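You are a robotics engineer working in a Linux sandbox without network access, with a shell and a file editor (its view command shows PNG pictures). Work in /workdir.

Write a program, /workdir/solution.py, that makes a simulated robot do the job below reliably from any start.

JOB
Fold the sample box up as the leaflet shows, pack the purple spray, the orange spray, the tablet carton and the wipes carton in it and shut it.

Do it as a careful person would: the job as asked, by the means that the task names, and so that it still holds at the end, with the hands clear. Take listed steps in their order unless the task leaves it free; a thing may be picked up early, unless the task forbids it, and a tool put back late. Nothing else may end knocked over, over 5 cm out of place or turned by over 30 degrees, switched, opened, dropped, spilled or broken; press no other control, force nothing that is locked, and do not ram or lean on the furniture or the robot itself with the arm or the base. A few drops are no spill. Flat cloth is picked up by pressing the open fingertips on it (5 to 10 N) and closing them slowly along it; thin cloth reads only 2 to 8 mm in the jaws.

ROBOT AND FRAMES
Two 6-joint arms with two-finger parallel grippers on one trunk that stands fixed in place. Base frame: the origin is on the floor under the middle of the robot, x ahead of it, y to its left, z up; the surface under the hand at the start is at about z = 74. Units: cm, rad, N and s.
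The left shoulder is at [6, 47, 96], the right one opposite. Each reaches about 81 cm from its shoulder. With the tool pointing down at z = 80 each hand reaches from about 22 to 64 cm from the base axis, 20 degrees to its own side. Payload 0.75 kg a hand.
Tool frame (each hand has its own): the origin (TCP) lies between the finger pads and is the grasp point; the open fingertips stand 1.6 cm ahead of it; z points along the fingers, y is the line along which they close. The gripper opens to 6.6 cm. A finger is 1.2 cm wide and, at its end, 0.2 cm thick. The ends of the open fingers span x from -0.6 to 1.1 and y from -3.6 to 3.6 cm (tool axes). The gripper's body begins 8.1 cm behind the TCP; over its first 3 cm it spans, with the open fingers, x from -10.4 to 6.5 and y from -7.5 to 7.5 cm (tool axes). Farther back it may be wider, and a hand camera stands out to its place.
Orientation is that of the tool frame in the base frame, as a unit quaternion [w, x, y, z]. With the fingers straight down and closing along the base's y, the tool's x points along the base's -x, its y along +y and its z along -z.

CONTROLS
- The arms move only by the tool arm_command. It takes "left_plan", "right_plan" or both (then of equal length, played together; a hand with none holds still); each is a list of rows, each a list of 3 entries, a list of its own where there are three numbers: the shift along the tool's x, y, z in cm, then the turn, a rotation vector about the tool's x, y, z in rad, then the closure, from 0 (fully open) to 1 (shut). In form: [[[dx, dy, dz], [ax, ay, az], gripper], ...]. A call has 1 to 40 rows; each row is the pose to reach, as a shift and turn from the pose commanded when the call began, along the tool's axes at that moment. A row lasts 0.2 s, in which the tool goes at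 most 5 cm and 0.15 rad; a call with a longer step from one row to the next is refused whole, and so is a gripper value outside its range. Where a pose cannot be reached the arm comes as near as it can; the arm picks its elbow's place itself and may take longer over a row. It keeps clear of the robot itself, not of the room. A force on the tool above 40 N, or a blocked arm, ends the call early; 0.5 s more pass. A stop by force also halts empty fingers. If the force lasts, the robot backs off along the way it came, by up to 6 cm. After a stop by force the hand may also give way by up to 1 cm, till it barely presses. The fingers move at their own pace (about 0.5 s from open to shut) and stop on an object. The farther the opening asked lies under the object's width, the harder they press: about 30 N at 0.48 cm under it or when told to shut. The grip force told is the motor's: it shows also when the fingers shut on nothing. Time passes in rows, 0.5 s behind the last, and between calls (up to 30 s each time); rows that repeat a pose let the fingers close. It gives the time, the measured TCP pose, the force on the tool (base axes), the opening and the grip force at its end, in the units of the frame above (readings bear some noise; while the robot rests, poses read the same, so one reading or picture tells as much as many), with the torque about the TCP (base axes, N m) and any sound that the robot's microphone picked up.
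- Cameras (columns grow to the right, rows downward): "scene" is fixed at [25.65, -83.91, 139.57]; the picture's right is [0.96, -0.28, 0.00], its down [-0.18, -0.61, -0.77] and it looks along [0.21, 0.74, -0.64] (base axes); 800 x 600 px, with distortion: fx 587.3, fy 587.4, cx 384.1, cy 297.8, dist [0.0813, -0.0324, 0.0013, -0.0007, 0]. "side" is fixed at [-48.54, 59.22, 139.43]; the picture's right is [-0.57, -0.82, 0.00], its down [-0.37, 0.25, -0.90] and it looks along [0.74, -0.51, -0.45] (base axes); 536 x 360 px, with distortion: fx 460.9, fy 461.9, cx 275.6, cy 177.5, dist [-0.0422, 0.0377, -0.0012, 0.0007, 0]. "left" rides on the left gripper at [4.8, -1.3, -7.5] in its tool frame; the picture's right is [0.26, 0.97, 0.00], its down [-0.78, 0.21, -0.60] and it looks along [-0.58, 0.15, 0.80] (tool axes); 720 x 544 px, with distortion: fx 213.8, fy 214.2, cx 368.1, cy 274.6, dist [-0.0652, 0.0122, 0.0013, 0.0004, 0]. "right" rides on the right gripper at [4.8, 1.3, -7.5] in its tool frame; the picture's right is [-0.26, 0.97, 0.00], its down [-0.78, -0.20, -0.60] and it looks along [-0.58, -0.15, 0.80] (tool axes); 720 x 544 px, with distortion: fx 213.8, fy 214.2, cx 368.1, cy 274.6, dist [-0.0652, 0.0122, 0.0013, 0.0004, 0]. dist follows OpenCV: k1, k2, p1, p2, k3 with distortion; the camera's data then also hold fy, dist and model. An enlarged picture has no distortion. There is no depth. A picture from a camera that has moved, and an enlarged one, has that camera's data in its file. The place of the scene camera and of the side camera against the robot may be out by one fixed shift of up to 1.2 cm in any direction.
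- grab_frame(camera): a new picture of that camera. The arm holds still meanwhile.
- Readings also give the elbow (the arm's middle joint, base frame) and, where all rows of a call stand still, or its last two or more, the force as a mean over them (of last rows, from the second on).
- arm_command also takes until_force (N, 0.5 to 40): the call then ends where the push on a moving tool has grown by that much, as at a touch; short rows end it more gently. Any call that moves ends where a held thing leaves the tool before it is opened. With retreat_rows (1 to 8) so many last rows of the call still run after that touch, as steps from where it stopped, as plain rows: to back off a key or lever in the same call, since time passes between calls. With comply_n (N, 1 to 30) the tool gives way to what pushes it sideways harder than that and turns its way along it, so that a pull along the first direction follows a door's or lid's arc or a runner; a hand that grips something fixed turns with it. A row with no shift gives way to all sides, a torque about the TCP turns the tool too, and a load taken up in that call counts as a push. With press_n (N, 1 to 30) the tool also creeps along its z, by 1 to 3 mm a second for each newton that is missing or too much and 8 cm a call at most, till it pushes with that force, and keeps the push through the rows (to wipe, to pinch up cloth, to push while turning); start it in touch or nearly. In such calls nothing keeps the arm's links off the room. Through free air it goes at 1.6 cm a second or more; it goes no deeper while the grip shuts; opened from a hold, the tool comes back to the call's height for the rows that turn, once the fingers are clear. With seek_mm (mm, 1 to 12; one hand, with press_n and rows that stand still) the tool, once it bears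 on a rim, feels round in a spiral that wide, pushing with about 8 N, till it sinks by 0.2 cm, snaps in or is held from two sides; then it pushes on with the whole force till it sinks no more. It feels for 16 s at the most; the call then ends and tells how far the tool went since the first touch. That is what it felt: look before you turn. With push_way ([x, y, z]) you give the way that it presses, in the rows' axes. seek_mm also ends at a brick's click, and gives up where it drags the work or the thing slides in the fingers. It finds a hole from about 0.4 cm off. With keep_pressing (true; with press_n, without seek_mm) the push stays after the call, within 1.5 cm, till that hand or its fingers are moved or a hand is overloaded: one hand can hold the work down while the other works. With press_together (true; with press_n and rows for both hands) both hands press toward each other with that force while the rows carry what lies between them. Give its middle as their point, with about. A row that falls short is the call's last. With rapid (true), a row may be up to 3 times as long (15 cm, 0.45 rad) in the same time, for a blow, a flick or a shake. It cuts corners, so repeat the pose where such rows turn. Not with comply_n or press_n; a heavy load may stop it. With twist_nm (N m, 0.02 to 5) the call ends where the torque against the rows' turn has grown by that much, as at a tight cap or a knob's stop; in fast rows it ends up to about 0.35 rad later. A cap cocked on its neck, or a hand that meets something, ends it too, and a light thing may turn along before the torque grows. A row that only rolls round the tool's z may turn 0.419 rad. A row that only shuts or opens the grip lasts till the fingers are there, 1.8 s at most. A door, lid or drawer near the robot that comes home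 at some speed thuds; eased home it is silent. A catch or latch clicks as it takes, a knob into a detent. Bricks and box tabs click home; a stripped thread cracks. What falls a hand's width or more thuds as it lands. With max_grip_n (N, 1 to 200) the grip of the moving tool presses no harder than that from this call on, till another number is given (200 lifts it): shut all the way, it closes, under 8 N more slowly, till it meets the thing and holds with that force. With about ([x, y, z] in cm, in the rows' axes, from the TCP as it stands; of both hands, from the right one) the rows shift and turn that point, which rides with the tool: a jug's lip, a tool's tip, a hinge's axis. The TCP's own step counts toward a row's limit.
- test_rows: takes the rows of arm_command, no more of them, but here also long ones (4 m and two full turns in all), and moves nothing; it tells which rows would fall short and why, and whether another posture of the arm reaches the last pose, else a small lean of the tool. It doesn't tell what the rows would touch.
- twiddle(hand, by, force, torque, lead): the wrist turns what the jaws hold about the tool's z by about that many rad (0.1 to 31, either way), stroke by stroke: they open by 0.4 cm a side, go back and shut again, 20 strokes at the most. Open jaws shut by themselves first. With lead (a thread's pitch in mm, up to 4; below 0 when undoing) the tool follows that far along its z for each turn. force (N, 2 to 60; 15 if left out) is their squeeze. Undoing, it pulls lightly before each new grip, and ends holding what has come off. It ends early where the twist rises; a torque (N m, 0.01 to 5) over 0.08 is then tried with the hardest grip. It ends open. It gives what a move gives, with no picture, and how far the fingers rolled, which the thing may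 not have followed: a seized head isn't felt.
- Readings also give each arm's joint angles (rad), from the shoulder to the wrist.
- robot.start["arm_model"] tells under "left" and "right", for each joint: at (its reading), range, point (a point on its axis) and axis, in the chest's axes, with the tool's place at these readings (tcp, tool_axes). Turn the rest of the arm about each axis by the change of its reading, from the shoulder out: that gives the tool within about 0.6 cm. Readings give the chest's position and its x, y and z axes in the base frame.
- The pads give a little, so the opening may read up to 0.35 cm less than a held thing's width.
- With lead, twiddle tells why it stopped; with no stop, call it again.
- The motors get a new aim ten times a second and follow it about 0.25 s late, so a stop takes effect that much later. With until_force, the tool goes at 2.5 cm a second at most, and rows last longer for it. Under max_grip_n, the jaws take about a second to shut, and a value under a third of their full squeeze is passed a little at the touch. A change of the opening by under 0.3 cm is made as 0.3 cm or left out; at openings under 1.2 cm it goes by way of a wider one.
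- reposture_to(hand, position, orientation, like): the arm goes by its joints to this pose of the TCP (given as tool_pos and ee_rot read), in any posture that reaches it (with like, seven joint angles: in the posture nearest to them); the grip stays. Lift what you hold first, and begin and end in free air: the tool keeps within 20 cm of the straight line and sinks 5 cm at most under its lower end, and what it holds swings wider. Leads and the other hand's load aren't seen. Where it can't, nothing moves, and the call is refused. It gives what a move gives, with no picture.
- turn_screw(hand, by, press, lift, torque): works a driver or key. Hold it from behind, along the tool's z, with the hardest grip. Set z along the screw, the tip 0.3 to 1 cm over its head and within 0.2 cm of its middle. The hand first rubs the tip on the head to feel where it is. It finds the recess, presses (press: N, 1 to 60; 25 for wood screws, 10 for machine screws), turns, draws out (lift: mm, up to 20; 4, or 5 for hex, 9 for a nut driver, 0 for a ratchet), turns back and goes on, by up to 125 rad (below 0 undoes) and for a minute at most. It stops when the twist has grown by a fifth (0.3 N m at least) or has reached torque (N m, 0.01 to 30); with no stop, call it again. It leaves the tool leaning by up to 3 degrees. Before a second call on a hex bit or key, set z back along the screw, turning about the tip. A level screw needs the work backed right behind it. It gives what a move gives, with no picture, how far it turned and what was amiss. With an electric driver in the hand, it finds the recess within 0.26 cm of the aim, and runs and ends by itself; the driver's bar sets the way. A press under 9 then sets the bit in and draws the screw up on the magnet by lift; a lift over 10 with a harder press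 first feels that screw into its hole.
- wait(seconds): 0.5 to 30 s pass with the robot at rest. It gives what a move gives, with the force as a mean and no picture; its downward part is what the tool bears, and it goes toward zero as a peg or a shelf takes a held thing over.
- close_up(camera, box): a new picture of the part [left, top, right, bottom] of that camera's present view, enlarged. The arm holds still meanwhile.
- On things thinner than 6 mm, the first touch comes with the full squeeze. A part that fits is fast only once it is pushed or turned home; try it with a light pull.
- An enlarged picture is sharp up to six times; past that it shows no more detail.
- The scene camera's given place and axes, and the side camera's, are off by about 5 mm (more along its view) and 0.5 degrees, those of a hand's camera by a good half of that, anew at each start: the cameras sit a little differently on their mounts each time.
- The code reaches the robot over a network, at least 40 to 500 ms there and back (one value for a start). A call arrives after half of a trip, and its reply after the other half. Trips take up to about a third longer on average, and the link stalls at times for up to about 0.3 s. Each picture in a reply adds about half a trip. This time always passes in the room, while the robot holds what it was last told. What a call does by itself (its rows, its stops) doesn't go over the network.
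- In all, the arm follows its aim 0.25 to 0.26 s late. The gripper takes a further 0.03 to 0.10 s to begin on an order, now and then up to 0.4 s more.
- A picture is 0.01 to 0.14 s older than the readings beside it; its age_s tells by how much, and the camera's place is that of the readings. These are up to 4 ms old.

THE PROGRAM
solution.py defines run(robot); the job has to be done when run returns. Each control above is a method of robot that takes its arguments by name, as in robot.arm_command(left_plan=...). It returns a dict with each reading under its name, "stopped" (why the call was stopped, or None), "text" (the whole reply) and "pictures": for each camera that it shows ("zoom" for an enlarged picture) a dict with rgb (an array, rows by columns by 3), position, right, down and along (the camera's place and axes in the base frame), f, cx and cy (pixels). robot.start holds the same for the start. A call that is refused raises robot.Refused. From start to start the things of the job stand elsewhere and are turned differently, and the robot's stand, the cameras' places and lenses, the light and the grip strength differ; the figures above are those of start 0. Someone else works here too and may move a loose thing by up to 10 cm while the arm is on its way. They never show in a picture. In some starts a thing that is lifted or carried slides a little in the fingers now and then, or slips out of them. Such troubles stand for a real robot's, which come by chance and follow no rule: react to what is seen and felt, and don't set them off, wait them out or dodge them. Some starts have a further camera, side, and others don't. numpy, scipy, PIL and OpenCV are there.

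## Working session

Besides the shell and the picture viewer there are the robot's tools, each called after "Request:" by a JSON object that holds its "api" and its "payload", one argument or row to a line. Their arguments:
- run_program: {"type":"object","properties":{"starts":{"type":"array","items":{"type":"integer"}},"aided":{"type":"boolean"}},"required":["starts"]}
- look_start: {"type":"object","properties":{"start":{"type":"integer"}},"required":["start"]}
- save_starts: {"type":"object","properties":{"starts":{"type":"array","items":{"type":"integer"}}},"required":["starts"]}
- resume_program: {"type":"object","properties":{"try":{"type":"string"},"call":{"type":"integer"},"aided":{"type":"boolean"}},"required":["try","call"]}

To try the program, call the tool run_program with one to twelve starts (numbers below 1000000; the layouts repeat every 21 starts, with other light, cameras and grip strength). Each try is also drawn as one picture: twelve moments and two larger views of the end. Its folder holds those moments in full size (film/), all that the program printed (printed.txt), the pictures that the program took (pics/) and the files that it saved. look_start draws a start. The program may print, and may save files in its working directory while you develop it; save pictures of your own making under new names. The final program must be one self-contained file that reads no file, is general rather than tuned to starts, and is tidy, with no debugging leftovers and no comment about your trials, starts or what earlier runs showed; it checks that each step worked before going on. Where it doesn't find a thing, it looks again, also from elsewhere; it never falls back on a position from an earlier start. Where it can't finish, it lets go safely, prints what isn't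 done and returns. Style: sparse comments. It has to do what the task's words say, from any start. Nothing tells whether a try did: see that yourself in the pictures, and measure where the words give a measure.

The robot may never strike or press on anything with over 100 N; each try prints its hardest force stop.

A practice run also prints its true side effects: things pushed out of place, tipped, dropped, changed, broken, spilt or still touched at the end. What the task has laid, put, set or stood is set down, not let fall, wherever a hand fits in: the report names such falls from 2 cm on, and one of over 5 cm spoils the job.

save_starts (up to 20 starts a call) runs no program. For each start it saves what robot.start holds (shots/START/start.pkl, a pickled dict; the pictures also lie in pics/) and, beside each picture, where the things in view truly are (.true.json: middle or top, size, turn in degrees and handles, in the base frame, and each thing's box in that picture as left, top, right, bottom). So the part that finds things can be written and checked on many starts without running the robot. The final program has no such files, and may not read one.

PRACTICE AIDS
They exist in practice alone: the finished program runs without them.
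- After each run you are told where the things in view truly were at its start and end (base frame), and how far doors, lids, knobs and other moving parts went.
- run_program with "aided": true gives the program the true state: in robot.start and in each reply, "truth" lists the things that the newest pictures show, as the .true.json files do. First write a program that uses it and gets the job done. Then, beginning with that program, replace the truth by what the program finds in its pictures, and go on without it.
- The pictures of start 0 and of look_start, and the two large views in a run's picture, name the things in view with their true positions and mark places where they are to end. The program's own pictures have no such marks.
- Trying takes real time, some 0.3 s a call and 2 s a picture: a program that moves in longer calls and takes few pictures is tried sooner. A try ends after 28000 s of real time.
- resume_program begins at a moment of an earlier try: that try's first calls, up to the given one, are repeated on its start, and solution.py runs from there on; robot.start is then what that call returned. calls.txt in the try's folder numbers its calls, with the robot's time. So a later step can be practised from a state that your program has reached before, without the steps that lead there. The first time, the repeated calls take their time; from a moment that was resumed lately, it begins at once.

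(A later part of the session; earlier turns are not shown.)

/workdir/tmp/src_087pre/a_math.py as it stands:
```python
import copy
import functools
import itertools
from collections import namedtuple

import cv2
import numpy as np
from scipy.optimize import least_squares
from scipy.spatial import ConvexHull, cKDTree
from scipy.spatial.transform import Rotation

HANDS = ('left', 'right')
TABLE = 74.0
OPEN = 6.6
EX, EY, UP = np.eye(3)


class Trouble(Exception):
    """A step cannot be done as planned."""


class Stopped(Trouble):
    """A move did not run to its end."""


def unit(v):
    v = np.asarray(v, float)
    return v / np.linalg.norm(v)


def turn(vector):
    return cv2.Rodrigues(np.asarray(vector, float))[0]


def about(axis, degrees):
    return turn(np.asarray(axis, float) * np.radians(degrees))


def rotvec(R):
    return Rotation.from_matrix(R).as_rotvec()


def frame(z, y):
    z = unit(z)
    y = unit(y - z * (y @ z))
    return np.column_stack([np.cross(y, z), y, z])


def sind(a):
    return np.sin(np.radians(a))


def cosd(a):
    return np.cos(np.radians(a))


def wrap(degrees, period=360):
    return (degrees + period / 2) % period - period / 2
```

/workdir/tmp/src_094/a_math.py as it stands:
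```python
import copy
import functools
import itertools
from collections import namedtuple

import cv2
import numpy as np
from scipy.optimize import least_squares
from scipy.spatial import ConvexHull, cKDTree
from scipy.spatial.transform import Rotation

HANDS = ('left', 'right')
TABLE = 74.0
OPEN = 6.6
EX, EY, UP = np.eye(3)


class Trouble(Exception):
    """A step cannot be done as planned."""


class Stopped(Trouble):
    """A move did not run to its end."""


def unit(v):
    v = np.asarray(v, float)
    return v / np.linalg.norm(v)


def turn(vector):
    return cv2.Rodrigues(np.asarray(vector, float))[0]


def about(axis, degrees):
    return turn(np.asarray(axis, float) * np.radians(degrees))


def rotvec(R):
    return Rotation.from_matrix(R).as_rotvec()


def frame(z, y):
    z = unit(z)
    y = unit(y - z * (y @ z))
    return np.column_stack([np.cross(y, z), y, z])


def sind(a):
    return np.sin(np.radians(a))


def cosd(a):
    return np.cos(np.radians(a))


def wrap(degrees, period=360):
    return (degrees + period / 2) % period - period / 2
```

```bash
cd /workdir; cat src/a_math.py src/b_arm.py src/c_box.py
```

```text
import copy
import functools
import itertools
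import re
from collections import namedtuple

import cv2
import numpy as np
from scipy.optimize import least_squares
from scipy.spatial import ConvexHull, cKDTree
from scipy.spatial.transform import Rotation

HANDS = ('left', 'right')
TABLE = 74.0
OPEN = 6.6
EX, EY, UP = np.eye(3)


class Trouble(Exception):
    """A step cannot be done as planned."""


class Stopped(Trouble):
    """A move did not run to its end."""


def unit(v):
    v = np.asarray(v, float)
    return v / np.linalg.norm(v)


def turn(vector):
    return cv2.Rodrigues(np.asarray(vector, float))[0]


def about(axis, degrees):
    return turn(np.asarray(axis, float) * np.radians(degrees))


def rotvec(R):
    return Rotation.from_matrix(R).as_rotvec()


def frame(z, y):
    z = unit(z)
    y = unit(y - z * (y @ z))
    return np.column_stack([np.cross(y, z), y, z])


def sind(a):
    return np.sin(np.radians(a))


def cosd(a):
    return np.cos(np.radians(a))


def wrap(degrees, period=360):
    return (degrees + period / 2) % period - period / 2


# ---------------------------------------------------------------- arms

Pose = namedtuple('Pose', 'p R w push', defaults=(OPEN, (0, 0, 0)))
PRESSED = 7.5
TIP_Z, TIP_X, TIP_HALF, TIP_THICK, FACE_LEAN = 1.6, 0.25, 0.58, 0.2, 0.1


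def tip_pose(point, R, w, side=0, push=(0, 0, 0)):
    """Pose that puts the lowest corner of a fingertip (side -1 or 1; 0: between them) at point."""
    x = TIP_X - TIP_HALF * np.clip(R[2, 0] / 0.05, -1, 1)
    return Pose(point - R @ [x, side * (w / 2 + TIP_THICK), TIP_Z], R, w, push)


def blend(a, b, f):
    return Pose(a.p + (b.p - a.p) * f, a.R @ turn(rotvec(a.R.T @ b.R) * f), a.w + (b.w - a.w) * f,
                np.add(a.push, np.subtract(b.push, a.push) * f))


def angle_between(a, b):
    return np.arccos(np.clip((np.vdot(a.R, b.R) - 1) / 2, -1, 1))


def between(start, way, step, swing):
    """The poses of way with as many put between that no step is longer than step and swing."""
    rows = []
    for goal in way:
        n = max(np.linalg.norm(goal.p - start.p) / step, angle_between(start, goal) / swing,
                np.linalg.norm(np.subtract(goal.push, start.push)) / 5, abs(goal.w - start.w) / 1.5, 1)
        n = int(np.ceil(n - 1e-6))
        rows += [blend(start, goal, (i + 1) / n) for i in range(n)]
        start = goal
    return rows


class Arm:
    """Kinematics of one arm, its calibration, and what its soft joints have to be told."""
    UPPER, CRANK, FORE, HAND = np.hypot(30, 6), np.arctan2(6, 30), 30.0, 20.0
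    LOW = np.array([-3.054, -1.815, 0.035, -3.054, -1.832, -3.054])
    HIGH = np.array([3.054, 1.221, 3.106, 3.054, 2.199, 3.054])
    PLAY = np.array([3.5, 22, 10.5, 3.8, 6.3, 5.0]) / 1000
    STIFF = np.array([200, 200, 420, 100, 150, 20])
    FELT = np.array([0.3, 2.8, 2.1])

    def __init__(self, hand):
        self.hand = hand
        self.side = 1 if hand == 'left' else -1
        self.base = np.array([6.0, 47.0 * self.side, 96.0])
        self.sign = np.array([-self.side, 1, 1, -self.side, 1, -self.side])
        self.calibrate(np.zeros(12))
        self.q = self.goal = self.want = self.told = None
        self.trail = []
        self.lag = np.zeros(6)

    def calibrate(self, errors):
        """errors: joint offsets (rad), shift (cm) and tilt (rad) of the arm's foot."""
        self.offsets, self.shift, self.tilt = errors[:6], errors[6:9], turn(errors[9:12])

    def chain(self, q):
        a = q * self.sign
        R1 = turn(UP * a[0])
        elbow = self.base + R1 @ [np.sin(a[1] + self.CRANK), 0, np.cos(a[1] + self.CRANK)] * self.UPPER
        R3 = R1 @ turn(EY * (a[1] + a[2]))
        wrist = elbow + R3[:, 2] * self.FORE
        R4 = R3 @ turn(UP * a[3])
        R = R4 @ turn(EY * a[4]) @ turn(UP * a[5])
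        axes = np.array([UP, R1[:, 1], R1[:, 1], R3[:, 2], R4[:, 1], R[:, 2]]) * self.sign[:, None]
        return wrist + R[:, 2] * self.HAND, R, axes, np.array([self.base, self.base, elbow, wrist, wrist, wrist])

    def place(self, q):
        """Where the tool truly is at these joint readings."""
        p, R = self.chain(q + self.offsets)[:2]
        return self.base + self.shift + self.tilt @ (p - self.base), self.tilt @ R

    def solve(self, p, R):
        """Joint readings that truly put the tool there (nan out of reach); takes stacks of poses."""
        R = self.tilt.T @ R
        x, y, z = np.moveaxis((p - self.shift - self.base) @ self.tilt - R[..., 2] * self.HAND, -1, 0)
        c = (x * x + y * y + z * z - self.UPPER ** 2 - self.FORE ** 2) / (2 * self.UPPER * self.FORE)
        bend, waist = np.arccos(np.where(np.abs(c) <= 1, c, np.nan)), np.arctan2(y, x)
        rise = np.arctan2(np.hypot(x, y), z) - np.arctan2(self.FORE * np.sin(bend), self.UPPER + self.FORE * c)
        cw, sw, cf, sf = np.cos(waist), np.sin(waist), np.cos(rise + bend), np.sin(rise + bend)
        forearm = np.stack([cw * cf, sw * cf, -sf, -sw, cw, 0 * cw, cw * sf, sw * sf, cf], -1)
        M = forearm.reshape(x.shape + (3, 3)) @ R
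        q = [waist, rise - self.CRANK, bend + self.CRANK, np.arctan2(M[..., 1, 2], M[..., 0, 2]),
             np.arccos(np.clip(M[..., 2, 2], -1, 1)), np.arctan2(M[..., 2, 1], -M[..., 2, 0])]
        return np.stack(q, -1) * self.sign - self.offsets

    def slack(self, q):
        """How far (rad) the joints are from their stops and from a straight wrist."""
        room = np.minimum(np.minimum(q - self.LOW, self.HIGH - q).min(-1), q[..., 4] - 0.3)
        return np.nan_to_num(room, nan=-1.0)

    def sag(self, q):
        _, R, axes, _ = self.chain(q)
        hand = axes @ np.cross(UP, R[:, 2])
        upper, fore = np.sin(q[1] + self.CRANK), np.sin(q[1] + q[2])
        return np.array([0, 21 * upper + 12.5 * fore, 5.5 * fore, 8 * hand[3], 5 * hand[4], 0]) / 1000

    def reading(self, q, ways, push):
        """The force that would be read, friction and all, while the joints move those ways; takes stacks."""
        waist, shoulder, elbow = np.moveaxis(100 * self.FELT * (self.sign * ways)[..., :3], -1, 0)
        heading, a, b = q[..., 0] * self.sign[0], q[..., 1] + self.CRANK, q[..., 1] + q[..., 2]
        r, z = self.UPPER * np.sin(a) + self.FORE * np.sin(b), self.UPPER * np.cos(a) + self.FORE * np.cos(b)
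        size = self.FORE * self.UPPER * np.sin(a - b)
        out, round_ = (elbow * r - shoulder * self.FORE * np.sin(b)) / size, waist / r
        force = [out * np.cos(heading) - round_ * np.sin(heading), out * np.sin(heading) + round_ * np.cos(heading),
                 (elbow * z - shoulder * self.FORE * np.cos(b)) / size]
        return np.linalg.norm(np.stack(force, -1) + push, axis=-1)

    def at_ease(self, q):
        """Whether the arm is far from its stops, and bent enough that its friction won't stop it; takes stacks."""
        return (self.slack(q) > 0.18) & (self.reading(q, np.array([1, 1, -1, 0, 0, 0]), 0) < 35)

    def aim(self, pose):
        """The pose to command next, allowing for sag, friction and the push that is wanted."""
        q = self.solve(pose.p, pose.R)
        if self.slack(q) < 0:
            raise Trouble(f'the {self.hand} arm cannot reach {np.round(pose.p)}')
        p, R, axes, points = self.chain(q)
        give = np.cross(axes, p + R[:, 2] * TIP_Z - points) @ pose.push / 100 / self.STIFF
        sag, play = self.sag(q), self.PLAY.copy()
        play[1] = 0.009 + 0.6 * max(sag[1], 0.012)
        moving = np.abs(q - self.goal) > 0.001
        if np.linalg.norm(pose.push) > PRESSED:
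            # friction fades in a joint that stands still against something
            self.lag = np.clip((q - self.goal) / 0.002, -1, 1)
            moving[:] = True
        else:
            self.lag[moving] = np.sign(q - self.goal)[moving]
        self.goal[moving] = q[moving]
        self.want = pose
        return Pose(*self.chain(self.goal + give - sag + play * self.lag)[:2], pose.w)


class Body:
    """Both arms and the calls that move them."""

    def __init__(self, robot):
        self.robot = robot
        self.arm = {h: Arm(h) for h in HANDS}
        self.clicks, self.load = 0, {}
        self.read(robot.start)

    def read(self, reply):
        self.reply = reply
        self.clicks += sum(line.count('click') for line in reply['text'].splitlines() if line.startswith('heard'))
        for h, arm in self.arm.items():
            arm.q = np.delete(reply[h + '_joint angles'], 2)

    def opening(self, hand):
        return self.reply[hand + '_opening']

    def squeeze(self, hand):
        return self.reply[hand + '_finger_force']

    def pose(self, hand):
        return Pose(*self.arm[hand].place(self.arm[hand].q), self.opening(hand))

    def command(self, hand, p, R):
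        self.read(self.robot.reposture_to(hand=hand, position=p.tolist(), like=np.insert(self.arm[hand].q, 2, 0).tolist(),
                                          orientation=np.roll(Rotation.from_matrix(R).as_quat(), 1).tolist()))

    def rezero(self, hand):
        """Command an absolute pose at the arm's present place, since rows count from the last command."""
        arm = self.arm[hand]
        q = np.clip(arm.q - arm.sag(arm.q), arm.LOW + 0.005, arm.HIGH - 0.005)
        p, R = arm.chain(q)[:2]
        try:
            self.command(hand, p, R)
        except self.robot.Refused:
            pass
        w = arm.want.w if arm.want else self.opening(hand)
        arm.told, arm.goal, arm.want = Pose(p, R, w), arm.q.copy(), self.pose(hand)._replace(w=w)
        arm.lag = np.clip((q + arm.sag(q) - arm.q) / arm.PLAY, -1, 1)

    def move(self, ways, step=2.0, swing=0.08, **options):
        """Take each hand through its list of poses; one with a load stays shut."""
        ways = {h: [pose._replace(w=0.0) for pose in way] if h in self.load else way for h, way in ways.items()}
        for h in ways:
            if self.arm[h].told is None:
                self.rezero(h)
        rows = {h: between(self.arm[h].want, way + way[-1:] * int(np.linalg.norm(way[-1].push) > PRESSED), step, swing)
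                for h, way in ways.items()}
        count = max(map(len, rows.values()))
        try:
            aims = [{h: self.arm[h].told for h in ways}]
            for i in range(count):
                last, aim = aims[-1], {h: self.arm[h].aim(rows[h][min(i, len(rows[h]) - 1)]) for h in ways}
                n = max(int(max(np.linalg.norm(aim[h].p - last[h].p) / 4.9, angle_between(aim[h], last[h]) / 0.147))
                        for h in ways) + 1
                aims += [{h: blend(last[h], aim[h], (k + 1) / n) for h in ways} for k in range(n)]
            for h in ways:
                self.arm[h].trail += rows[h]
            while len(aims) > 1:
                n = next((i for i, aim in enumerate(aims[1:41]) if max(angle_between(aim[h], aims[0][h]) for h in ways) > 2.6), 40)
                aims = aims[self.send({h: [aim[h] for aim in aims[1:n + 1]] for h in ways}, options):]
        except Trouble:
            for h in ways:
                self.arm[h].told = None
            raise

    def send(self, aims, options):
        """Play rows in one call; returns how many of them are done."""
        plans, done = {}, min(map(len, aims.values()))
        for h, rows in aims.items():
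            told = self.arm[h].told
            plans[h + '_plan'] = [[((a.p - told.p) @ told.R).tolist(), rotvec(told.R.T @ a.R).tolist(),
                                   float(np.clip(1 - a.w / OPEN, 0, 1))] for a in rows]
        try:
            verdict = self.robot.test_rows(**plans)
            if any('fall short' in key for key in verdict):
                raise Stopped('a move would fall short: ' + verdict['text'])
            self.read(self.robot.arm_command(**plans, **options))
            if why := self.reply['stopped']:
                # card that shifts between the fingers ends a call as if it were dropped
                shifted_in = re.search(r'row (\d+).*left the tool', why)
                if self.load or not shifted_in:
                    raise Stopped(why.split(' (the readings')[0].split(';')[0]
                                  + f', of {done}' #DEBUG
                                  )
                done = min(int(shifted_in[1]), done)
                note(f'   resent {done}') #DEBUG
                for h, rows in aims.items():
                    self.command(h, *rows[done - 1][:2])
        except self.robot.Refused as why:
            raise Stopped(f'a move was refused: {why}')
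        for h, rows in aims.items():
            self.arm[h].told = rows[done - 1]
        return done
# ---------------------------------------------------------------- the box and the hand as shapes

CARD = 0.3
Panel = namedtuple('Panel', 'parent hinge out outline')


def box_panels():
    """The blank, laid flat: +y is the front, -y the lid; '+' names the side at +x."""
    def whole(half):
        return half + [(-x, y) for x, y in half[::-1]]

    spec = {
        'floor': (None, (0, 0), (0, 0), whole([(9.65, -8.15), (9.65, 8.15)])),
        'front': ('floor', (0, 8.15), (0, 1), whole([(9.7, 8.15), (9.7, 12.95)])),
        'rim': ('front', (0, 12.95), (0, 1), whole([(9.35, 12.95), (9.3, 13.64)])),
        'inner': ('rim', (0, 13.64), (0, 1), whole([(9.3, 13.64), (9.0, 18.2), (6.9, 18.2), (6.8, 18.48),
                                                    (3.8, 18.48), (3.67, 18.2)])),
        'back': ('floor', (0, -8.15), (0, -1), whole([(9.7, -8.15), (9.7, -12.98)])),
        'lid': ('back', (0, -12.98), (0, -1), whole([(9.18, -12.98), (9.18, -28.3)])),
        'flap': ('lid', (0, -28.3), (0, -1), whole([(8.65, -28.3), (7.5, -32.25)])),
    }
    paired = {
        'side': ('floor', (9.65, 0), (1, 0), [(9.65, -7.83), (14.42, -7.83), (14.42, 7.83), (9.65, 7.83)]),
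        'fore ear': ('side', (12, 7.83), (0, 1), [(9.9, 7.83), (14.2, 7.83), (14.2, 11.7), (13.2, 13.72), (9.9, 13.72)]),
        'rear ear': ('side', (12, -7.83), (0, -1),
                     [(9.9, -7.83), (14.2, -7.83), (14.2, -11.45), (13.2, -13.4), (9.9, -13.4)]),
        'wing': ('lid', (9.18, -22), (1, 0), [(9.18, -13.0), (11.5, -15.3), (13.1, -18), (13.1, -26.1), (9.18, -27.6)]),
    }
    for name, (parent, hinge, out, outline) in paired.items():
        for mark, m in (('+', (1, 1)), ('-', (-1, 1))):
            spec[name + mark] = (parent + mark * (parent == 'side'), np.multiply(hinge, m), np.multiply(out, m),
                                 np.multiply(outline, m))
    panels = {}
    for name, (parent, hinge, out, outline) in spec.items():
        outline = np.array(outline, float)
        if cv2.contourArea(outline.astype('f4'), True) < 0:
            outline = outline[::-1]
        panels[name] = Panel(parent, np.array([*hinge, CARD / 2]), np.array([*out, 0.0]),
                             np.column_stack([outline, np.full(len(outline), CARD / 2)]))
    return panels


def panel_points(panel):
    corners = panel.outline
    points = [np.linspace(a, b, int(np.linalg.norm(b - a) / 0.5) + 1, endpoint=False)
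              for a, b in zip(corners, np.roll(corners, -1, 0))]
    low, high = corners.min(0), corners.max(0)
    inside = [(x, y, CARD / 2) for x in np.arange(low[0] + 1, high[0], 1.2) for y in np.arange(low[1] + 1, high[1], 1.2)
              if cv2.pointPolygonTest(corners[:, :2].astype('f4'), (x, y), False) > 0]
    return np.vstack(points + [np.reshape(inside, (-1, 3))])


PANELS = box_panels()
PANEL_POINTS = {name: panel_points(panel) for name, panel in PANELS.items()}
CREASES = [name for name in PANELS if name != 'floor']


@functools.lru_cache(256)
def panel_frames(angles):
    """For each panel (R, t) from the flat blank into the box's frame."""
    frames = {'floor': (np.eye(3), np.zeros(3))}
    for name, angle in zip(CREASES, angles):
        panel = PANELS[name]
        R, t = frames[panel.parent]
        fold = about(np.cross(panel.out, UP), angle)
        frames[name] = (R @ fold, R @ (panel.hinge - fold @ panel.hinge) + t)
    return frames


class Box:
    """Where the box stands and how far each crease is folded (degrees)."""

    def __init__(self, x, y, yaw, angles=None):
        self.x, self.y, self.yaw = x, y, yaw
        self.angles = dict(angles or dict.fromkeys(CREASES, 0.0))

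    @property
    def origin(self):
        return np.array([self.x, self.y, TABLE])

    @property
    def R(self):
        return about(UP, self.yaw)

    def world(self, points):
        return np.asarray(points) @ self.R.T + self.origin

    def local(self, points):
        return (np.asarray(points) - self.origin) @ self.R

    def poses(self, poses):
        R = self.R
        return [Pose(R @ a.p + self.origin, R @ a.R, a.w, R @ a.push) for a in poses]

    def local_pose(self, pose):
        return Pose(self.local(pose.p), self.R.T @ pose.R, pose.w, np.dot(pose.push, self.R))

    def folded(self, change):
        return Box(self.x, self.y, self.yaw, {**self.angles, **change})

    def stepped(self, step):
        """The box moved by step: x, y, yaw and then the folds."""
        angles = {name: self.angles[name] + more for name, more in zip(CREASES, step[3:])}
        return Box(self.x + step[0], self.y + step[1], self.yaw + step[2], {**self.angles, **angles})

    def frames(self):
        return panel_frames(tuple(self.angles[name] for name in CREASES))

    def at(self, name, flat):
        R, t = self.frames[name]
        return np.asarray(flat) @ R.T + t

    def points(self, names=PANELS):
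        return np.vstack([self.at(name, PANEL_POINTS[name]) for name in names])

    def top(self):
        return self.points()[:, 2].max()


def block(xs, ys, zs):
    return np.array(list(itertools.product(xs, ys, zs)), float)


FINGER = np.vstack([block((TIP_X - TIP_HALF, TIP_X + TIP_HALF), (0, TIP_THICK), (TIP_Z,)),
                    block((-2.6, 2.4), (0.55, 2.45), (-3.8,)), block((-2.95, 2.85), (0.7, 2.7), (-5.3,)),
                    block((-2.0, 2.0), (0.9, 2.8), (-7.8,))])
HOUSING = [block((-1.9, 1.9), (-7.6, 7.6), (-7.7, -10.3)), block((-3.4, 3.4), (-7.6, 7.6), (-9.8, -10.3)),
           block((1.8, 6.5), (-2.7, 2.7), (-7.3, -9.9)), block((-4.2, 3.2), (-3.6, 3.6), (-9.0, -23.0)),
           np.vstack([block((-10.2,), (-2.4, 2.4), (-9.8,)), block((-11.4,), (-2.4, 2.4), (-12.2,)),
                      block((-7.4, -4.0), (-2.4, 2.4), (-14.2,)), block((-4.0,), (-2.4, 2.4), (-11.5,))])]
FINGER_FACES = ConvexHull(FINGER).equations
HOUSING_FACES = [ConvexHull(part).equations for part in HOUSING]
HOUSING_POINTS = np.vstack(HOUSING)
HOUSING_CLOUD = np.unique([(a + b) / 2 for part in HOUSING for a in part for b in part], axis=0)


def finger_corners(w):
    one = FINGER + [0, w / 2, 0]
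    return np.vstack([one, one * [1, -1, 1]])


def finger_gap(pose, points):
    """About how far the nearest of the points is from the fingers (below 0: inside)."""
    local = (points - pose.p) @ pose.R
    local[:, 1] = np.abs(local[:, 1]) - pose.w / 2
    return (local @ FINGER_FACES[:, :3].T + FINGER_FACES[:, 3]).max(1).min(initial=99)


def housing_gap(pose, points):
    local = (points - pose.p) @ pose.R
    local = local[(local[:, 2] < -2) & (np.abs(local[:, :2]) < 16).all(1)]
    return min((local @ faces[:, :3].T + faces[:, 3]).max(1).min(initial=99) for faces in HOUSING_FACES)


def hands_gap(a, b):
    """About how far two hands are from each other."""
    gaps = []
    for one, other in ((a, b), (b, a)):
        points = np.vstack([finger_corners(one.w), HOUSING_CLOUD]) @ one.R.T + one.p
        gaps += [housing_gap(other, points), finger_gap(other, points)]
    return min(gaps)
```

```bash
cd /workdir; cat src/f_plan.py src/l_job.py; cat exp/hybrid.py; cat b.sh mkres.py
```

```text
# ---------------------------------------------------------------- choosing and reaching a way to work

Option = namedtuple('Option', 'cost poses folds touches pin args team held', defaults=([], None, None, None, None))
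Choice = namedtuple('Choice', 'hand option hold place')
PLATFORM_X, PLATFORM_TOP = 18.5, 88.5
WORK_X, WORK_Y = 58.0, -44.0
LEANS = (0, 12, -12, 24, -24, 34, -34, 42, -42)
DOWN = frame(-UP, EY)
NOTHING = np.zeros((0, 3))


def other(hand):
    return HANDS[hand == 'left']


def attitudes(leans):
    """(lean, orientation) of a hand that points down, leaning and spun every way."""
    return [(lean, about([cosd(heading), sind(heading), 0], lean) @ about(UP, spin) @ DOWN) for lean in leans
            for heading in range(0, 360 if lean else 1, 45) for spin in range(0, 360, 45)]


def hand_corners(pose):
    return np.vstack([finger_corners(pose.w), HOUSING_POINTS]) @ pose.R.T + pose.p


def shifted(pose, by):
    return pose._replace(p=pose.p + by, push=(0, 0, 0))


def lifted(pose, height, load=NOTHING):
    """The pose raised till no part of the hand is lower than height, nor its load much lower."""
    lowest = min(hand_corners(pose)[:, 2].min(), (load @ pose.R[2]).min(initial=99) + pose.p[2] + 0.9)
    return shifted(pose, UP * max(0.0, height - lowest))


def hand_gap(pose, points):
    return min(housing_gap(pose, points), finger_gap(pose, points))


def standing(point, R, w=0.0):
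    """The pose whose fingertips just stand on point."""
    pose = Pose(point - R @ [TIP_X, 0, TIP_Z], R, w)
    return shifted(pose, UP * (point[2] - (finger_corners(w) @ R[2]).min() - pose.p[2]))


class Planner:
    """Picks the hands, their leans and, if need be, a better place for the box; takes the hands there."""

    def __init__(self, body):
        self.body = body
        self.box = self.home = self.table_edge = None
        self.goods, self.packed, self.things, self.platform = {}, {}, NOTHING, PLATFORM_X
        self.caution, self.failed, self.barred, self.nudge = 0.0, [], [], dict.fromkeys(HANDS, 0.0)

    def clear_height(self):
        return 7.8 if self.body.load else max(self.box.top, 4.0) + 2.5

    def hover(self, pose):
        return lifted(pose, self.clear_height())

    def clears_box(self, option):
        others = [n for n in PANELS if n not in option.touches]
        steps = list(zip(option.poses, option.folds))
        for pose, folds in (steps[0], steps[-1]):
            steps += [(blend(pose, self.hover(pose), f), folds) for f in (0.25, 0.5, 0.75)]
        for pose, folds in steps:
            box = self.box.folded(folds)
            raised = box.points(others)
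            if ((HOUSING_POINTS @ pose.R[2]).min() + pose.p[2] < 1.3 or housing_gap(pose, box.points()) < 0.8
                    or finger_gap(pose, raised[raised[:, 2] > 0.5]) < 0.3):
                return False
        return True

    def in_room(self, points, far=WORK_X):
        """Whether the points stay over the near part of the table or over ground that the blank has covered."""
        X, Y, height = self.home.local(points).T
        x, y = points[:, 0] - 0.4 * height, points[:, 1] + 1.3 * height
        return (((x < far) & (y > WORK_Y)) | ((X - 0.4 * height < 15.5) & (Y + 1.3 * height > -33.5) & (y > WORK_Y - 4))).all()

    def clears_room(self, poses):
        return all(self.in_room(hand_corners(pose)) and hand_gap(pose, self.things) > 0.5 for pose in poses)

    def peak(self, hand, poses):
        """The greatest force that will be read on the way through the poses."""
        arm = self.body.arm[hand]
        q = arm.solve(np.array([a.p for a in poses]), np.array([a.R for a in poses]))
        return arm.reading(q[1:], np.clip(np.diff(q, axis=0) / 0.002, -1, 1), np.array([a.push for a in poses[1:]])).max()

    def strain(self, hand, poses, origins, turns):
        """For each place of the box, how near the arm comes to its stops and to a stop by force (inf: beyond)."""
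        arm = self.body.arm[hand]
        p, push = [np.array([getattr(a, part) for a in poses], float) @ turns.transpose(0, 2, 1) for part in ('p', 'push')]
        q = arm.solve(p + origins[:, None], turns[:, None] @ np.array([a.R for a in poses]))
        slack, steps = arm.slack(q).min(1), np.diff(q, axis=1)
        cost, fit = np.full(len(q), np.inf), (slack > 0.06) & (np.abs(steps) < 2.0).all((1, 2))
        if fit.any():
            q, push, ways = q[fit], push[fit], np.clip(steps[fit] / 0.015, -1, 1)
            lesser = np.minimum(np.abs(push[:, :-1]), np.abs(push[:, 1:])) * np.sign(push[:, 1:])
            peak = np.hstack([arm.reading(q[:, :-1], ways, lesser), arm.reading(q[:, 1:], ways, push[:, 1:]),
                              arm.reading(q[:, [0, -1]], np.array([0, 1, -1, 0, 0.5, 0]), 0)]).max(1)
            cost[fit] = ((np.maximum(0.25 - slack[fit], 0) * 6) ** 2 + (np.maximum(peak + self.caution - 28, 0) / 4) ** 3
                         + np.where(peak < 40, 0, np.inf))
        return cost

    def places(self, shift):
        """Places for the box on ground that it has covered or toward the robot; it can be turned by a raised wall."""
        box, found = self.box, []
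        outline = box.points()
        outline = np.vstack([outline[ConvexHull(outline[:, :2]).vertices], outline[::12]])
        yaws = [yaw for yaw in np.arange(shift[2] - 36, 37, 12) if self.raised_walls() and 5 < abs(yaw - box.yaw) < 42]
        for x, y, yaw in itertools.product(np.arange(shift[0] - 14, 13, 2), np.arange(shift[1] - 12, 13, 3), [box.yaw] + yaws):
            there = Box(box.x + x, box.y + y, yaw, box.angles)
            points = there.world(outline)
            if any(np.linalg.norm(there.origin - a.origin) + abs(yaw - a.yaw) / 4 < 3.5 for a in self.barred):
                continue
            if ((x or y or yaw != box.yaw) and there.x > self.table_edge + 5 and points[:, 0].min() > 12
                    and points[:, 1].max() < max(self.home.y + 20, 12) and self.in_room(points)
                    and (not len(self.things) or cKDTree(self.things[:, :2]).query(points[:, :2])[0].min() > 1.5)):
                found.append(there)
        return found

    def raised_walls(self):
        return [mark for mark in '+-' if self.box.angles['side' + mark] > 66]

    def ranked(self, hand, options, places, toll):
        """(cost for each place of the box, option, its poses from hover to hover) of those in reach, the cheapest first."""
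        origins, turns = np.array([box.origin for box in places]), np.array([box.R for box in places])
        found = []
        for option in options:
            poses = [self.hover(option.poses[0]), *option.poses, self.hover(option.poses[-1])]
            cost = option.cost + toll + self.strain(hand, poses, origins, turns)
            cost += 3 * sum(hand == who and np.trace(R.T @ poses[0].R) > 2.97 for who, R in self.failed)
            if option.pin is not None:
                cost[turns[:, 0] @ option.pin + origins[:, 0] < self.table_edge + 1] = np.inf
            if np.isfinite(cost.min()):
                corners = np.vstack([hand_corners(pose) for pose in poses])
                low = corners[corners[:, 2] < PLATFORM_TOP - TABLE]
                cost[(low @ turns[:, 0].T).min(0, initial=99) + origins[:, 0] < self.platform] = np.inf
            if np.isfinite(cost.min()):
                found.append((cost, option, poses))
        return sorted(found, key=lambda entry: entry[0].min())

    def choose(self, options, hands=HANDS, holds=None, may_shift=True, besides=()):
        """The best way to do one of the options, with the other hand at one of the holds if any are given.

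        It counts for a place of the box if the left hand can also do one of the options besides.
        """
        verdicts = {}
        cost, choice = self.search(options, hands, holds, [self.box], verdicts, besides=besides)
        for shift in itertools.product((0, 1), (0, 1.5), (0, 6)):
            if cost > 2.5 + len(self.packed) and may_shift:
                choice = self.search(options, hands, holds, self.places(shift), verdicts, cost, besides)[1] or choice
            if choice:
                return choice
        raise Trouble('no hand can get there')

    def search(self, options, hands, holds, places, verdicts, best=np.inf, besides=()):
        if not places:
            return best, None
        toll = np.array([0 if box is self.box else 2 + 0.1 * np.linalg.norm(box.origin - self.box.origin)
                         + 0.02 * abs(box.yaw - self.box.yaw) for box in places])
        if besides:
            toll = np.min([toll + 20] + [cost for cost, *_ in self.ranked('left', besides, places, toll)], axis=0)
        pairs = []
        for hand in hands:
            work = self.ranked(hand, options, places, toll)
            rest = self.ranked(other(hand), holds, places, 0) if holds is not None and work else [(0 * toll, None, [])]
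            costs = np.array([b[0] for b in rest]).reshape(-1, len(places))
            pairs += [(least, hand, a, b) for a in work for b, least in zip(rest, (a[0] + costs).min(1)) if least < best]

        def usable(option):
            if id(option) not in verdicts:
                verdicts[id(option)] = option is None or self.clears_box(option)
            return verdicts[id(option)]

        choice, patience = None, 4000
        for least, hand, (cost, option, poses), (more, hold, held) in sorted(pairs, key=lambda pair: pair[0]):
            if least >= best or not patience:
                break
            if hold and hold.team != option.team or not (usable(option) and usable(hold)):
                continue
            patience -= 1
            if hold and any(hands_gap(a, b) < 2.0 for b in held[:2] for a in poses[:option.held][::-1]):
                continue
            cost = cost + more
            for k in np.argsort(cost)[:30]:
                if cost[k] < best and self.clears_room(places[k].poses(poses + held)):
                    best, choice = cost[k], Choice(hand, option, hold, places[k])
        return best, choice

    def go(self, hand, poses, step=2.0, **options):
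        """Move through poses that are given in the box's frame."""
        self.body.move({hand: [a._replace(p=a.p + UP * self.nudge[hand]) for a in self.box.poses(poses)]}, step, **options)

    def route(self, hand, goal):
        """A way to a pose in free air, by the joints and over the box."""
        arm = self.body.arm[hand]
        height = TABLE + (self.clear_height() if self.box else 15.0) - 0.3
        load = self.body.load.get(hand, NOTHING)
        start = lifted(self.body.pose(hand), height, load)
        a, b = arm.solve(start.p, start.R), arm.solve(goal.p, goal.R)
        if min(arm.slack(a), arm.slack(b)) < 0:
            raise Trouble(f'the {hand} arm cannot get over the box')
        steps = np.linspace(0, 1, int(np.abs(b - a).max() / 0.24) + 2)[1:-1]
        return [start] + [lifted(Pose(*arm.place(a + (b - a) * f), start.w + (goal.w - start.w) * f), height, load)
                          for f in steps] + [goal]

    def travel(self, hand, goal):
        arm, self.nudge[hand] = self.body.arm[hand], 0.0
        for tries_left in (2, 1, 0):
            self.body.rezero(hand)
            try:
                return self.body.move({hand: self.route(hand, goal)}, step=3.8, swing=0.125)
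            except Stopped as why:
                if not tries_left or 'passed its limit' not in str(why):
                    raise
                print(why) #DEBUG
                self.draw_in(hand)
            finally:
                arm.trail = []

    def draw_in(self, hand):
        """Raise the arm and bend it, one joint at a time, since their friction adds up in a stretched arm."""
        arm = self.body.arm[hand]
        for change in np.diag([0, -0.22, 0.26, 0, 0, 0])[1:3]:
            self.body.rezero(hand)
            self.body.move({hand: [Pose(*arm.place(arm.q + change * f), arm.want.w) for f in (0.25, 0.5, 0.75, 1)]}, 3.8)

    def park(self, hand):
        """Take the hand aside, with its camera on the work."""
        side = self.body.arm[hand].side
        goal = Pose(np.array([26.0, 36.0 * side, 97.0]), about(EY, -16) @ about(EX, -42 * side) @ DOWN)
        if np.linalg.norm(self.body.pose(hand).p - goal.p) > 3:
            self.travel(hand, goal)

    def make_way(self, hand, goal):
        there = self.body.pose(other(hand))
        if min(hands_gap(a, there) for a in self.route(hand, goal)) < 2.0:
            self.park(other(hand))

    def come_over(self, hand, pose):
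        """Bring the hand over a pose that is given in the box's frame; the other one makes way if need be."""
        goal = self.box.poses([self.hover(pose)])[0]
        self.make_way(hand, goal)
        self.travel(hand, goal)


# ---------------------------------------------------------------- the job

def give_up(packer):
    """Set down what is held and take both hands off the work."""
    try:
        if packer.held and packer.has(*packer.held):
            packer.put(in_box=False)
        for hand in HANDS if packer.plan.box else ():
            packer.get_clear(hand)
            packer.plan.park(hand)
    except Trouble as why:
        print(why)


def run(robot):
    eyes = Eyes(Planner(Body(robot)))
    folder, packer = Folder(eyes), Packer(eyes)
    steps = [('finding the box', eyes.survey), ('folding it', folder.fold), ('packing it', packer.pack), ('shutting it', folder.shut)]
    for index, (_, step) in enumerate(steps):
        try:
            step()
        except Trouble as why:
            print(f"{why}; not done: {', '.join(name for name, _ in steps[index:])}")
            return give_up(packer)
    print('the box is folded, packed and shut')


# ================= debugging harness (truth-checked vision, logging, dumps)
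import pickle, time, builtins
TRUE = {'front': 'front wall', 'rim': 'wall top', 'inner': 'inner wall', 'back': 'back wall', 'lid': 'lid', 'flap': 'lid flap'}
for m, sd in (('+', 'left'), ('-', 'right')):
    TRUE.update({'side' + m: sd + ' side', 'fore ear' + m: sd + ' front ear', 'rear ear' + m: sd + ' back ear', 'wing' + m: sd + ' lid wing'})
np.set_printoptions(precision=2, suppress=True, linewidth=200)
ALL_VIEWS, OVERRIDE = False, False
class Spy:
    def __init__(s, robot):
        s.robot, s.start, s.Refused, s.T, s.t, s.n = robot, robot.start, robot.Refused, {}, 0, 0
        s.mock = type(robot).__name__ == 'Mock'; s.take(robot.start)
    def take(s, r):
        s.T.update({t['name']: t for t in r.get('truth', [])}); s.t = r.get('time_s', s.t)
        for p in r.get('pictures', {}).values(): p['call'] = s.n
    def __getattr__(s, name):
        def call(**k):
            s.n += 1; r = getattr(s.robot, name)(**k); s.take(r); return r
        return call
def true_box():
    T = SPY.T
    if 'sample box' not in T: return None
    return Box(*T['sample box']['centre'][:2], wrap(T['sample box']['yaw'] - 180), {k: T.get('sample box ' + n, {'now': 0})['now'] for k, n in ((k, TRUE[k]) for k in CREASES)})
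def true_item(kind):
    g = SPY.T.get(kind.name)
    return g and Item(kind, *g['centre'][:2], g['yaw'] + 90 * bool(kind.grasp))
def brief(box, names=None):
    return f'({box.x:.1f},{box.y:.1f},{box.yaw:.0f}) ' + ' '.join(f'{k}={v:.0f}' for k, v in box.angles.items() if (k in names if names is not None else abs(v) > 1))
def note(text, names=None, item=None):
    if names is not None and true_box(): text += ' | ' + brief(true_box(), names)
    if item and true_item(item.kind):
        g = true_item(item.kind); text += f" | err {item.x - g.x:.1f},{item.y - g.y:.1f},{wrap(item.yaw - g.yaw, 360 if g.round else 180):.0f} true {g.x:.1f},{g.y:.1f},{SPY.T[g.kind.name]['centre'][2]},{g.yaw:.0f} tilt {SPY.T[g.kind.name]['tilt']}"
    with open('log.txt', 'a') as f: f.write(f'{SPY.n:4d} {SPY.t:4.0f} {text}\n')
def print(*a):
    note('!! ' + ' '.join(map(str, a))[:300])
    if str(a[0]).startswith('the box is') or 'not done' in str(a[0]): builtins.print(*a)
def dump(what):
    with open('dump.pkl', 'ab') as f: pickle.dump(what, f)
def recipe(v):
    return dict(v.recipe, slack=v.slack)
PlainEyes = Eyes
class Eyes(PlainEyes):
    def view(self, camera, picture=None):
        picture = picture or self.robot.grab_frame(camera=camera)['pictures'][camera]
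        v = super().view(camera, picture)
        v.recipe = dict(camera=camera, call=picture.get('call'), white=self.white[camera], R=v.R, t=v.t, parts=self.robot_parts(camera), q=camera in HANDS and self.body.arm[camera].q)
        return v
    def debug(self, what):
        if true_box():
            note(f'home {brief(self.plan.box)}', [])
    def survey(self):
        if SPY.mock:
            self.plan.home = self.plan.box = true_box(); self.plan.table_edge = SPY.robot.edge
            for h in HANDS:
                self.plan.park(h)
                for pose in self.lookouts(h, 11): self.visit(h, pose)
                self.plan.park(h)
            return
        super().survey()
        def tell():
            note(f'surveyed {brief(self.plan.box)} {self.plan.box.yaw:.2f} edge {self.plan.table_edge} fixed {list(self.fixed)} n {[self.sighted(h) for h in HANDS]} misfit {np.sqrt((self.misfit[39:] ** 2).mean()):.2f}', [])
            for h in HANDS: note(f'   {h} {self.errors[h] * np.repeat([57.3, 57.3, 1, 57.3, 1, 57.3], 3)}')
        tell()
        dump(dict(what='survey', errors=dict(self.errors), fixed=self.fixed, home=vars(self.plan.home), edge=self.plan.table_edge, sightings=[tuple(s) for s in self.sightings], truth=true_box() and vars(true_box())))
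    def look(self, hand, changed=()):
        if SPY.mock:
            if 'front' in changed and 'rim' in changed and self.plan.box.angles['front'] > 45:
                self.rolls = getattr(self, 'rolls', 0) + 1
                if self.rolls > 1: self.plan.box, self.body.clicks = self.plan.box.folded(LOCKED), 2
            if len(changed) == 3 and changed[0] in SIDES and abs(self.plan.box.angles[changed[1]]) < 5: self.plan.box = self.plan.box.folded({n: np.random.uniform(-42, -15) for n in changed[1:]})
            self.plan.box = self.plan.box.stepped(np.random.randn(17) * np.array([0.1] * 3 + [1.0 if n in changed else 0.05 for n in CREASES]) * SPY.robot.noise)
            return
        guess, cache, lost = self.plan.box, [], None
        def tap(source):
            def views(hand):
                for v in source(self, hand):
                    cache.append(v); yield v
            return views
        self.views, self.fresh_views = tap(PlainEyes.views), tap(PlainEyes.fresh_views)
        try: super().look(hand, changed)
        except Trouble as why: lost = why
        used = len(cache)
        got, true = self.plan.box, true_box()
        dump(dict(what='look', guess=(guess.x, guess.y, guess.yaw, guess.angles), true=true and (true.x, true.y, true.yaw, true.angles), changed=list(changed), views=[recipe(v) for v in cache], used=used))
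        if lost:
            note(f'   look {used} LOST', changed); raise lost
        if not true: return note(f'   look {used} {brief(got, changed)}')
        err = np.array([got.x - true.x, got.y - true.y, got.yaw - true.yaw]) - self.bias
        off = {n: round(got.angles[n] - true.angles[n]) for n in CREASES if abs(got.angles[n] - true.angles[n]) > 4}
        bad = np.abs(err[:2]).max() > 0.5 or abs(err[2]) > 2
        if changed or bad or off: note(f'   look {used} {"BAD " * bool(bad)}{err} {off or ""}', changed)
    def bias(self):
        home, true = self.plan.home, self.true_home
        return np.array([home.x - true.x, home.y - true.y, home.yaw - true.yaw])
    def __init__(self, planner):
        super().__init__(planner); self.true_home = true_box()
plain_spot, plain_run = spot, run
def spot(views, kind):
    if SPY.mock: return SPY.robot.items.setdefault(kind, true_item(kind))
    item = plain_spot(views, kind)
    dump(dict(what='spot', kind=kind.name, got=item and tuple(item[1:]), true=SPY.T.get(kind.name), views=[recipe(v) for v in views]))
    return item
def run(robot):
    global SPY
    SPY = Spy(robot)
    if SPY.mock:
        plain_put, plain_forget = Packer.placing, Packer.forget_load
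        def placing(self, *a):
            r = plain_put(self, *a); self.slot = r[1] and r[1].args; return r
        def forget(self):
            it = self.slot; d = self.plan.box.R @ EY * max(self.plan.box.local(it.points())[:, 1].max() - 5.8, 0) * self.within(it, 8.2, 7.3, 6.95)
            robot.items[self.held[1]] = it._replace(x=it.x - d[0], y=it.y - d[1]); plain_forget(self)
        Packer.placing, Packer.forget_load, Packer.has = placing, forget, lambda *a: True
        Eyes.view = lambda *a: None
    try: plain_run(SPY)
    except Exception:
        import traceback
        note('CRASH ' + traceback.format_exc()); builtins.print('CRASH', traceback.format_exc().splitlines()[-1])
#!/bin/bash
cd /workdir; cat src/[a-z]_*.py exp/hybrid.py "$@" > solution.py
"""mkres.py RUN_DIR body.py : solution.py that restores the survey's results and runs body(folder, packer, eyes)"""
import sys,subprocess,base64,pickle,json
from tmp.d import *
d='runs/'+sys.argv[1]
S=[e for e in load(d) if e['what']=='survey'][0]
lens={os.path.basename(p)[4:-4]:picture(p) for p in sorted(glob.glob(d+'/pics/000_*.png'))}
start=pickle.load(open(f"shots/{int(sys.argv[1].split('start')[1])%21}/start.pkl",'rb'))
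white={c:white_of(p).tolist() for c,p in lens.items()}
mount={}
for hand in HANDS:
    R,p=Rotation.from_quat(np.roll(start[hand+'_ee_rot'],-1)).as_matrix(),start['pictures'][hand]
    mount[hand]=((R.T@camera_axes(p)).tolist(),(np.subtract(p['position'],start[hand+'_tool_pos'])@R).tolist())
st=dict(lens={c:dict(f=p['f'],cx=p['cx'],cy=p['cy'],shape=p['rgb'].shape) for c,p in lens.items()},white=white,mount=mount,
        errors={h:v.tolist() for h,v in S['errors'].items()},fixed={c:(R.tolist(),t.tolist()) for c,(R,t) in S['fixed'].items()},
        home=[float(S['home'][k]) for k in('x','y','yaw')],true=[float(S['truth'][k]) for k in('x','y','yaw')],edge=float(S['edge']))
open('tmp/res_tail.py','w').write(f'\nSTATE = {st!r}\n'+open('exp/resume.py').read()+open(sys.argv[2]).read())
subprocess.run(['./b.sh','tmp/res_tail.py'])
```

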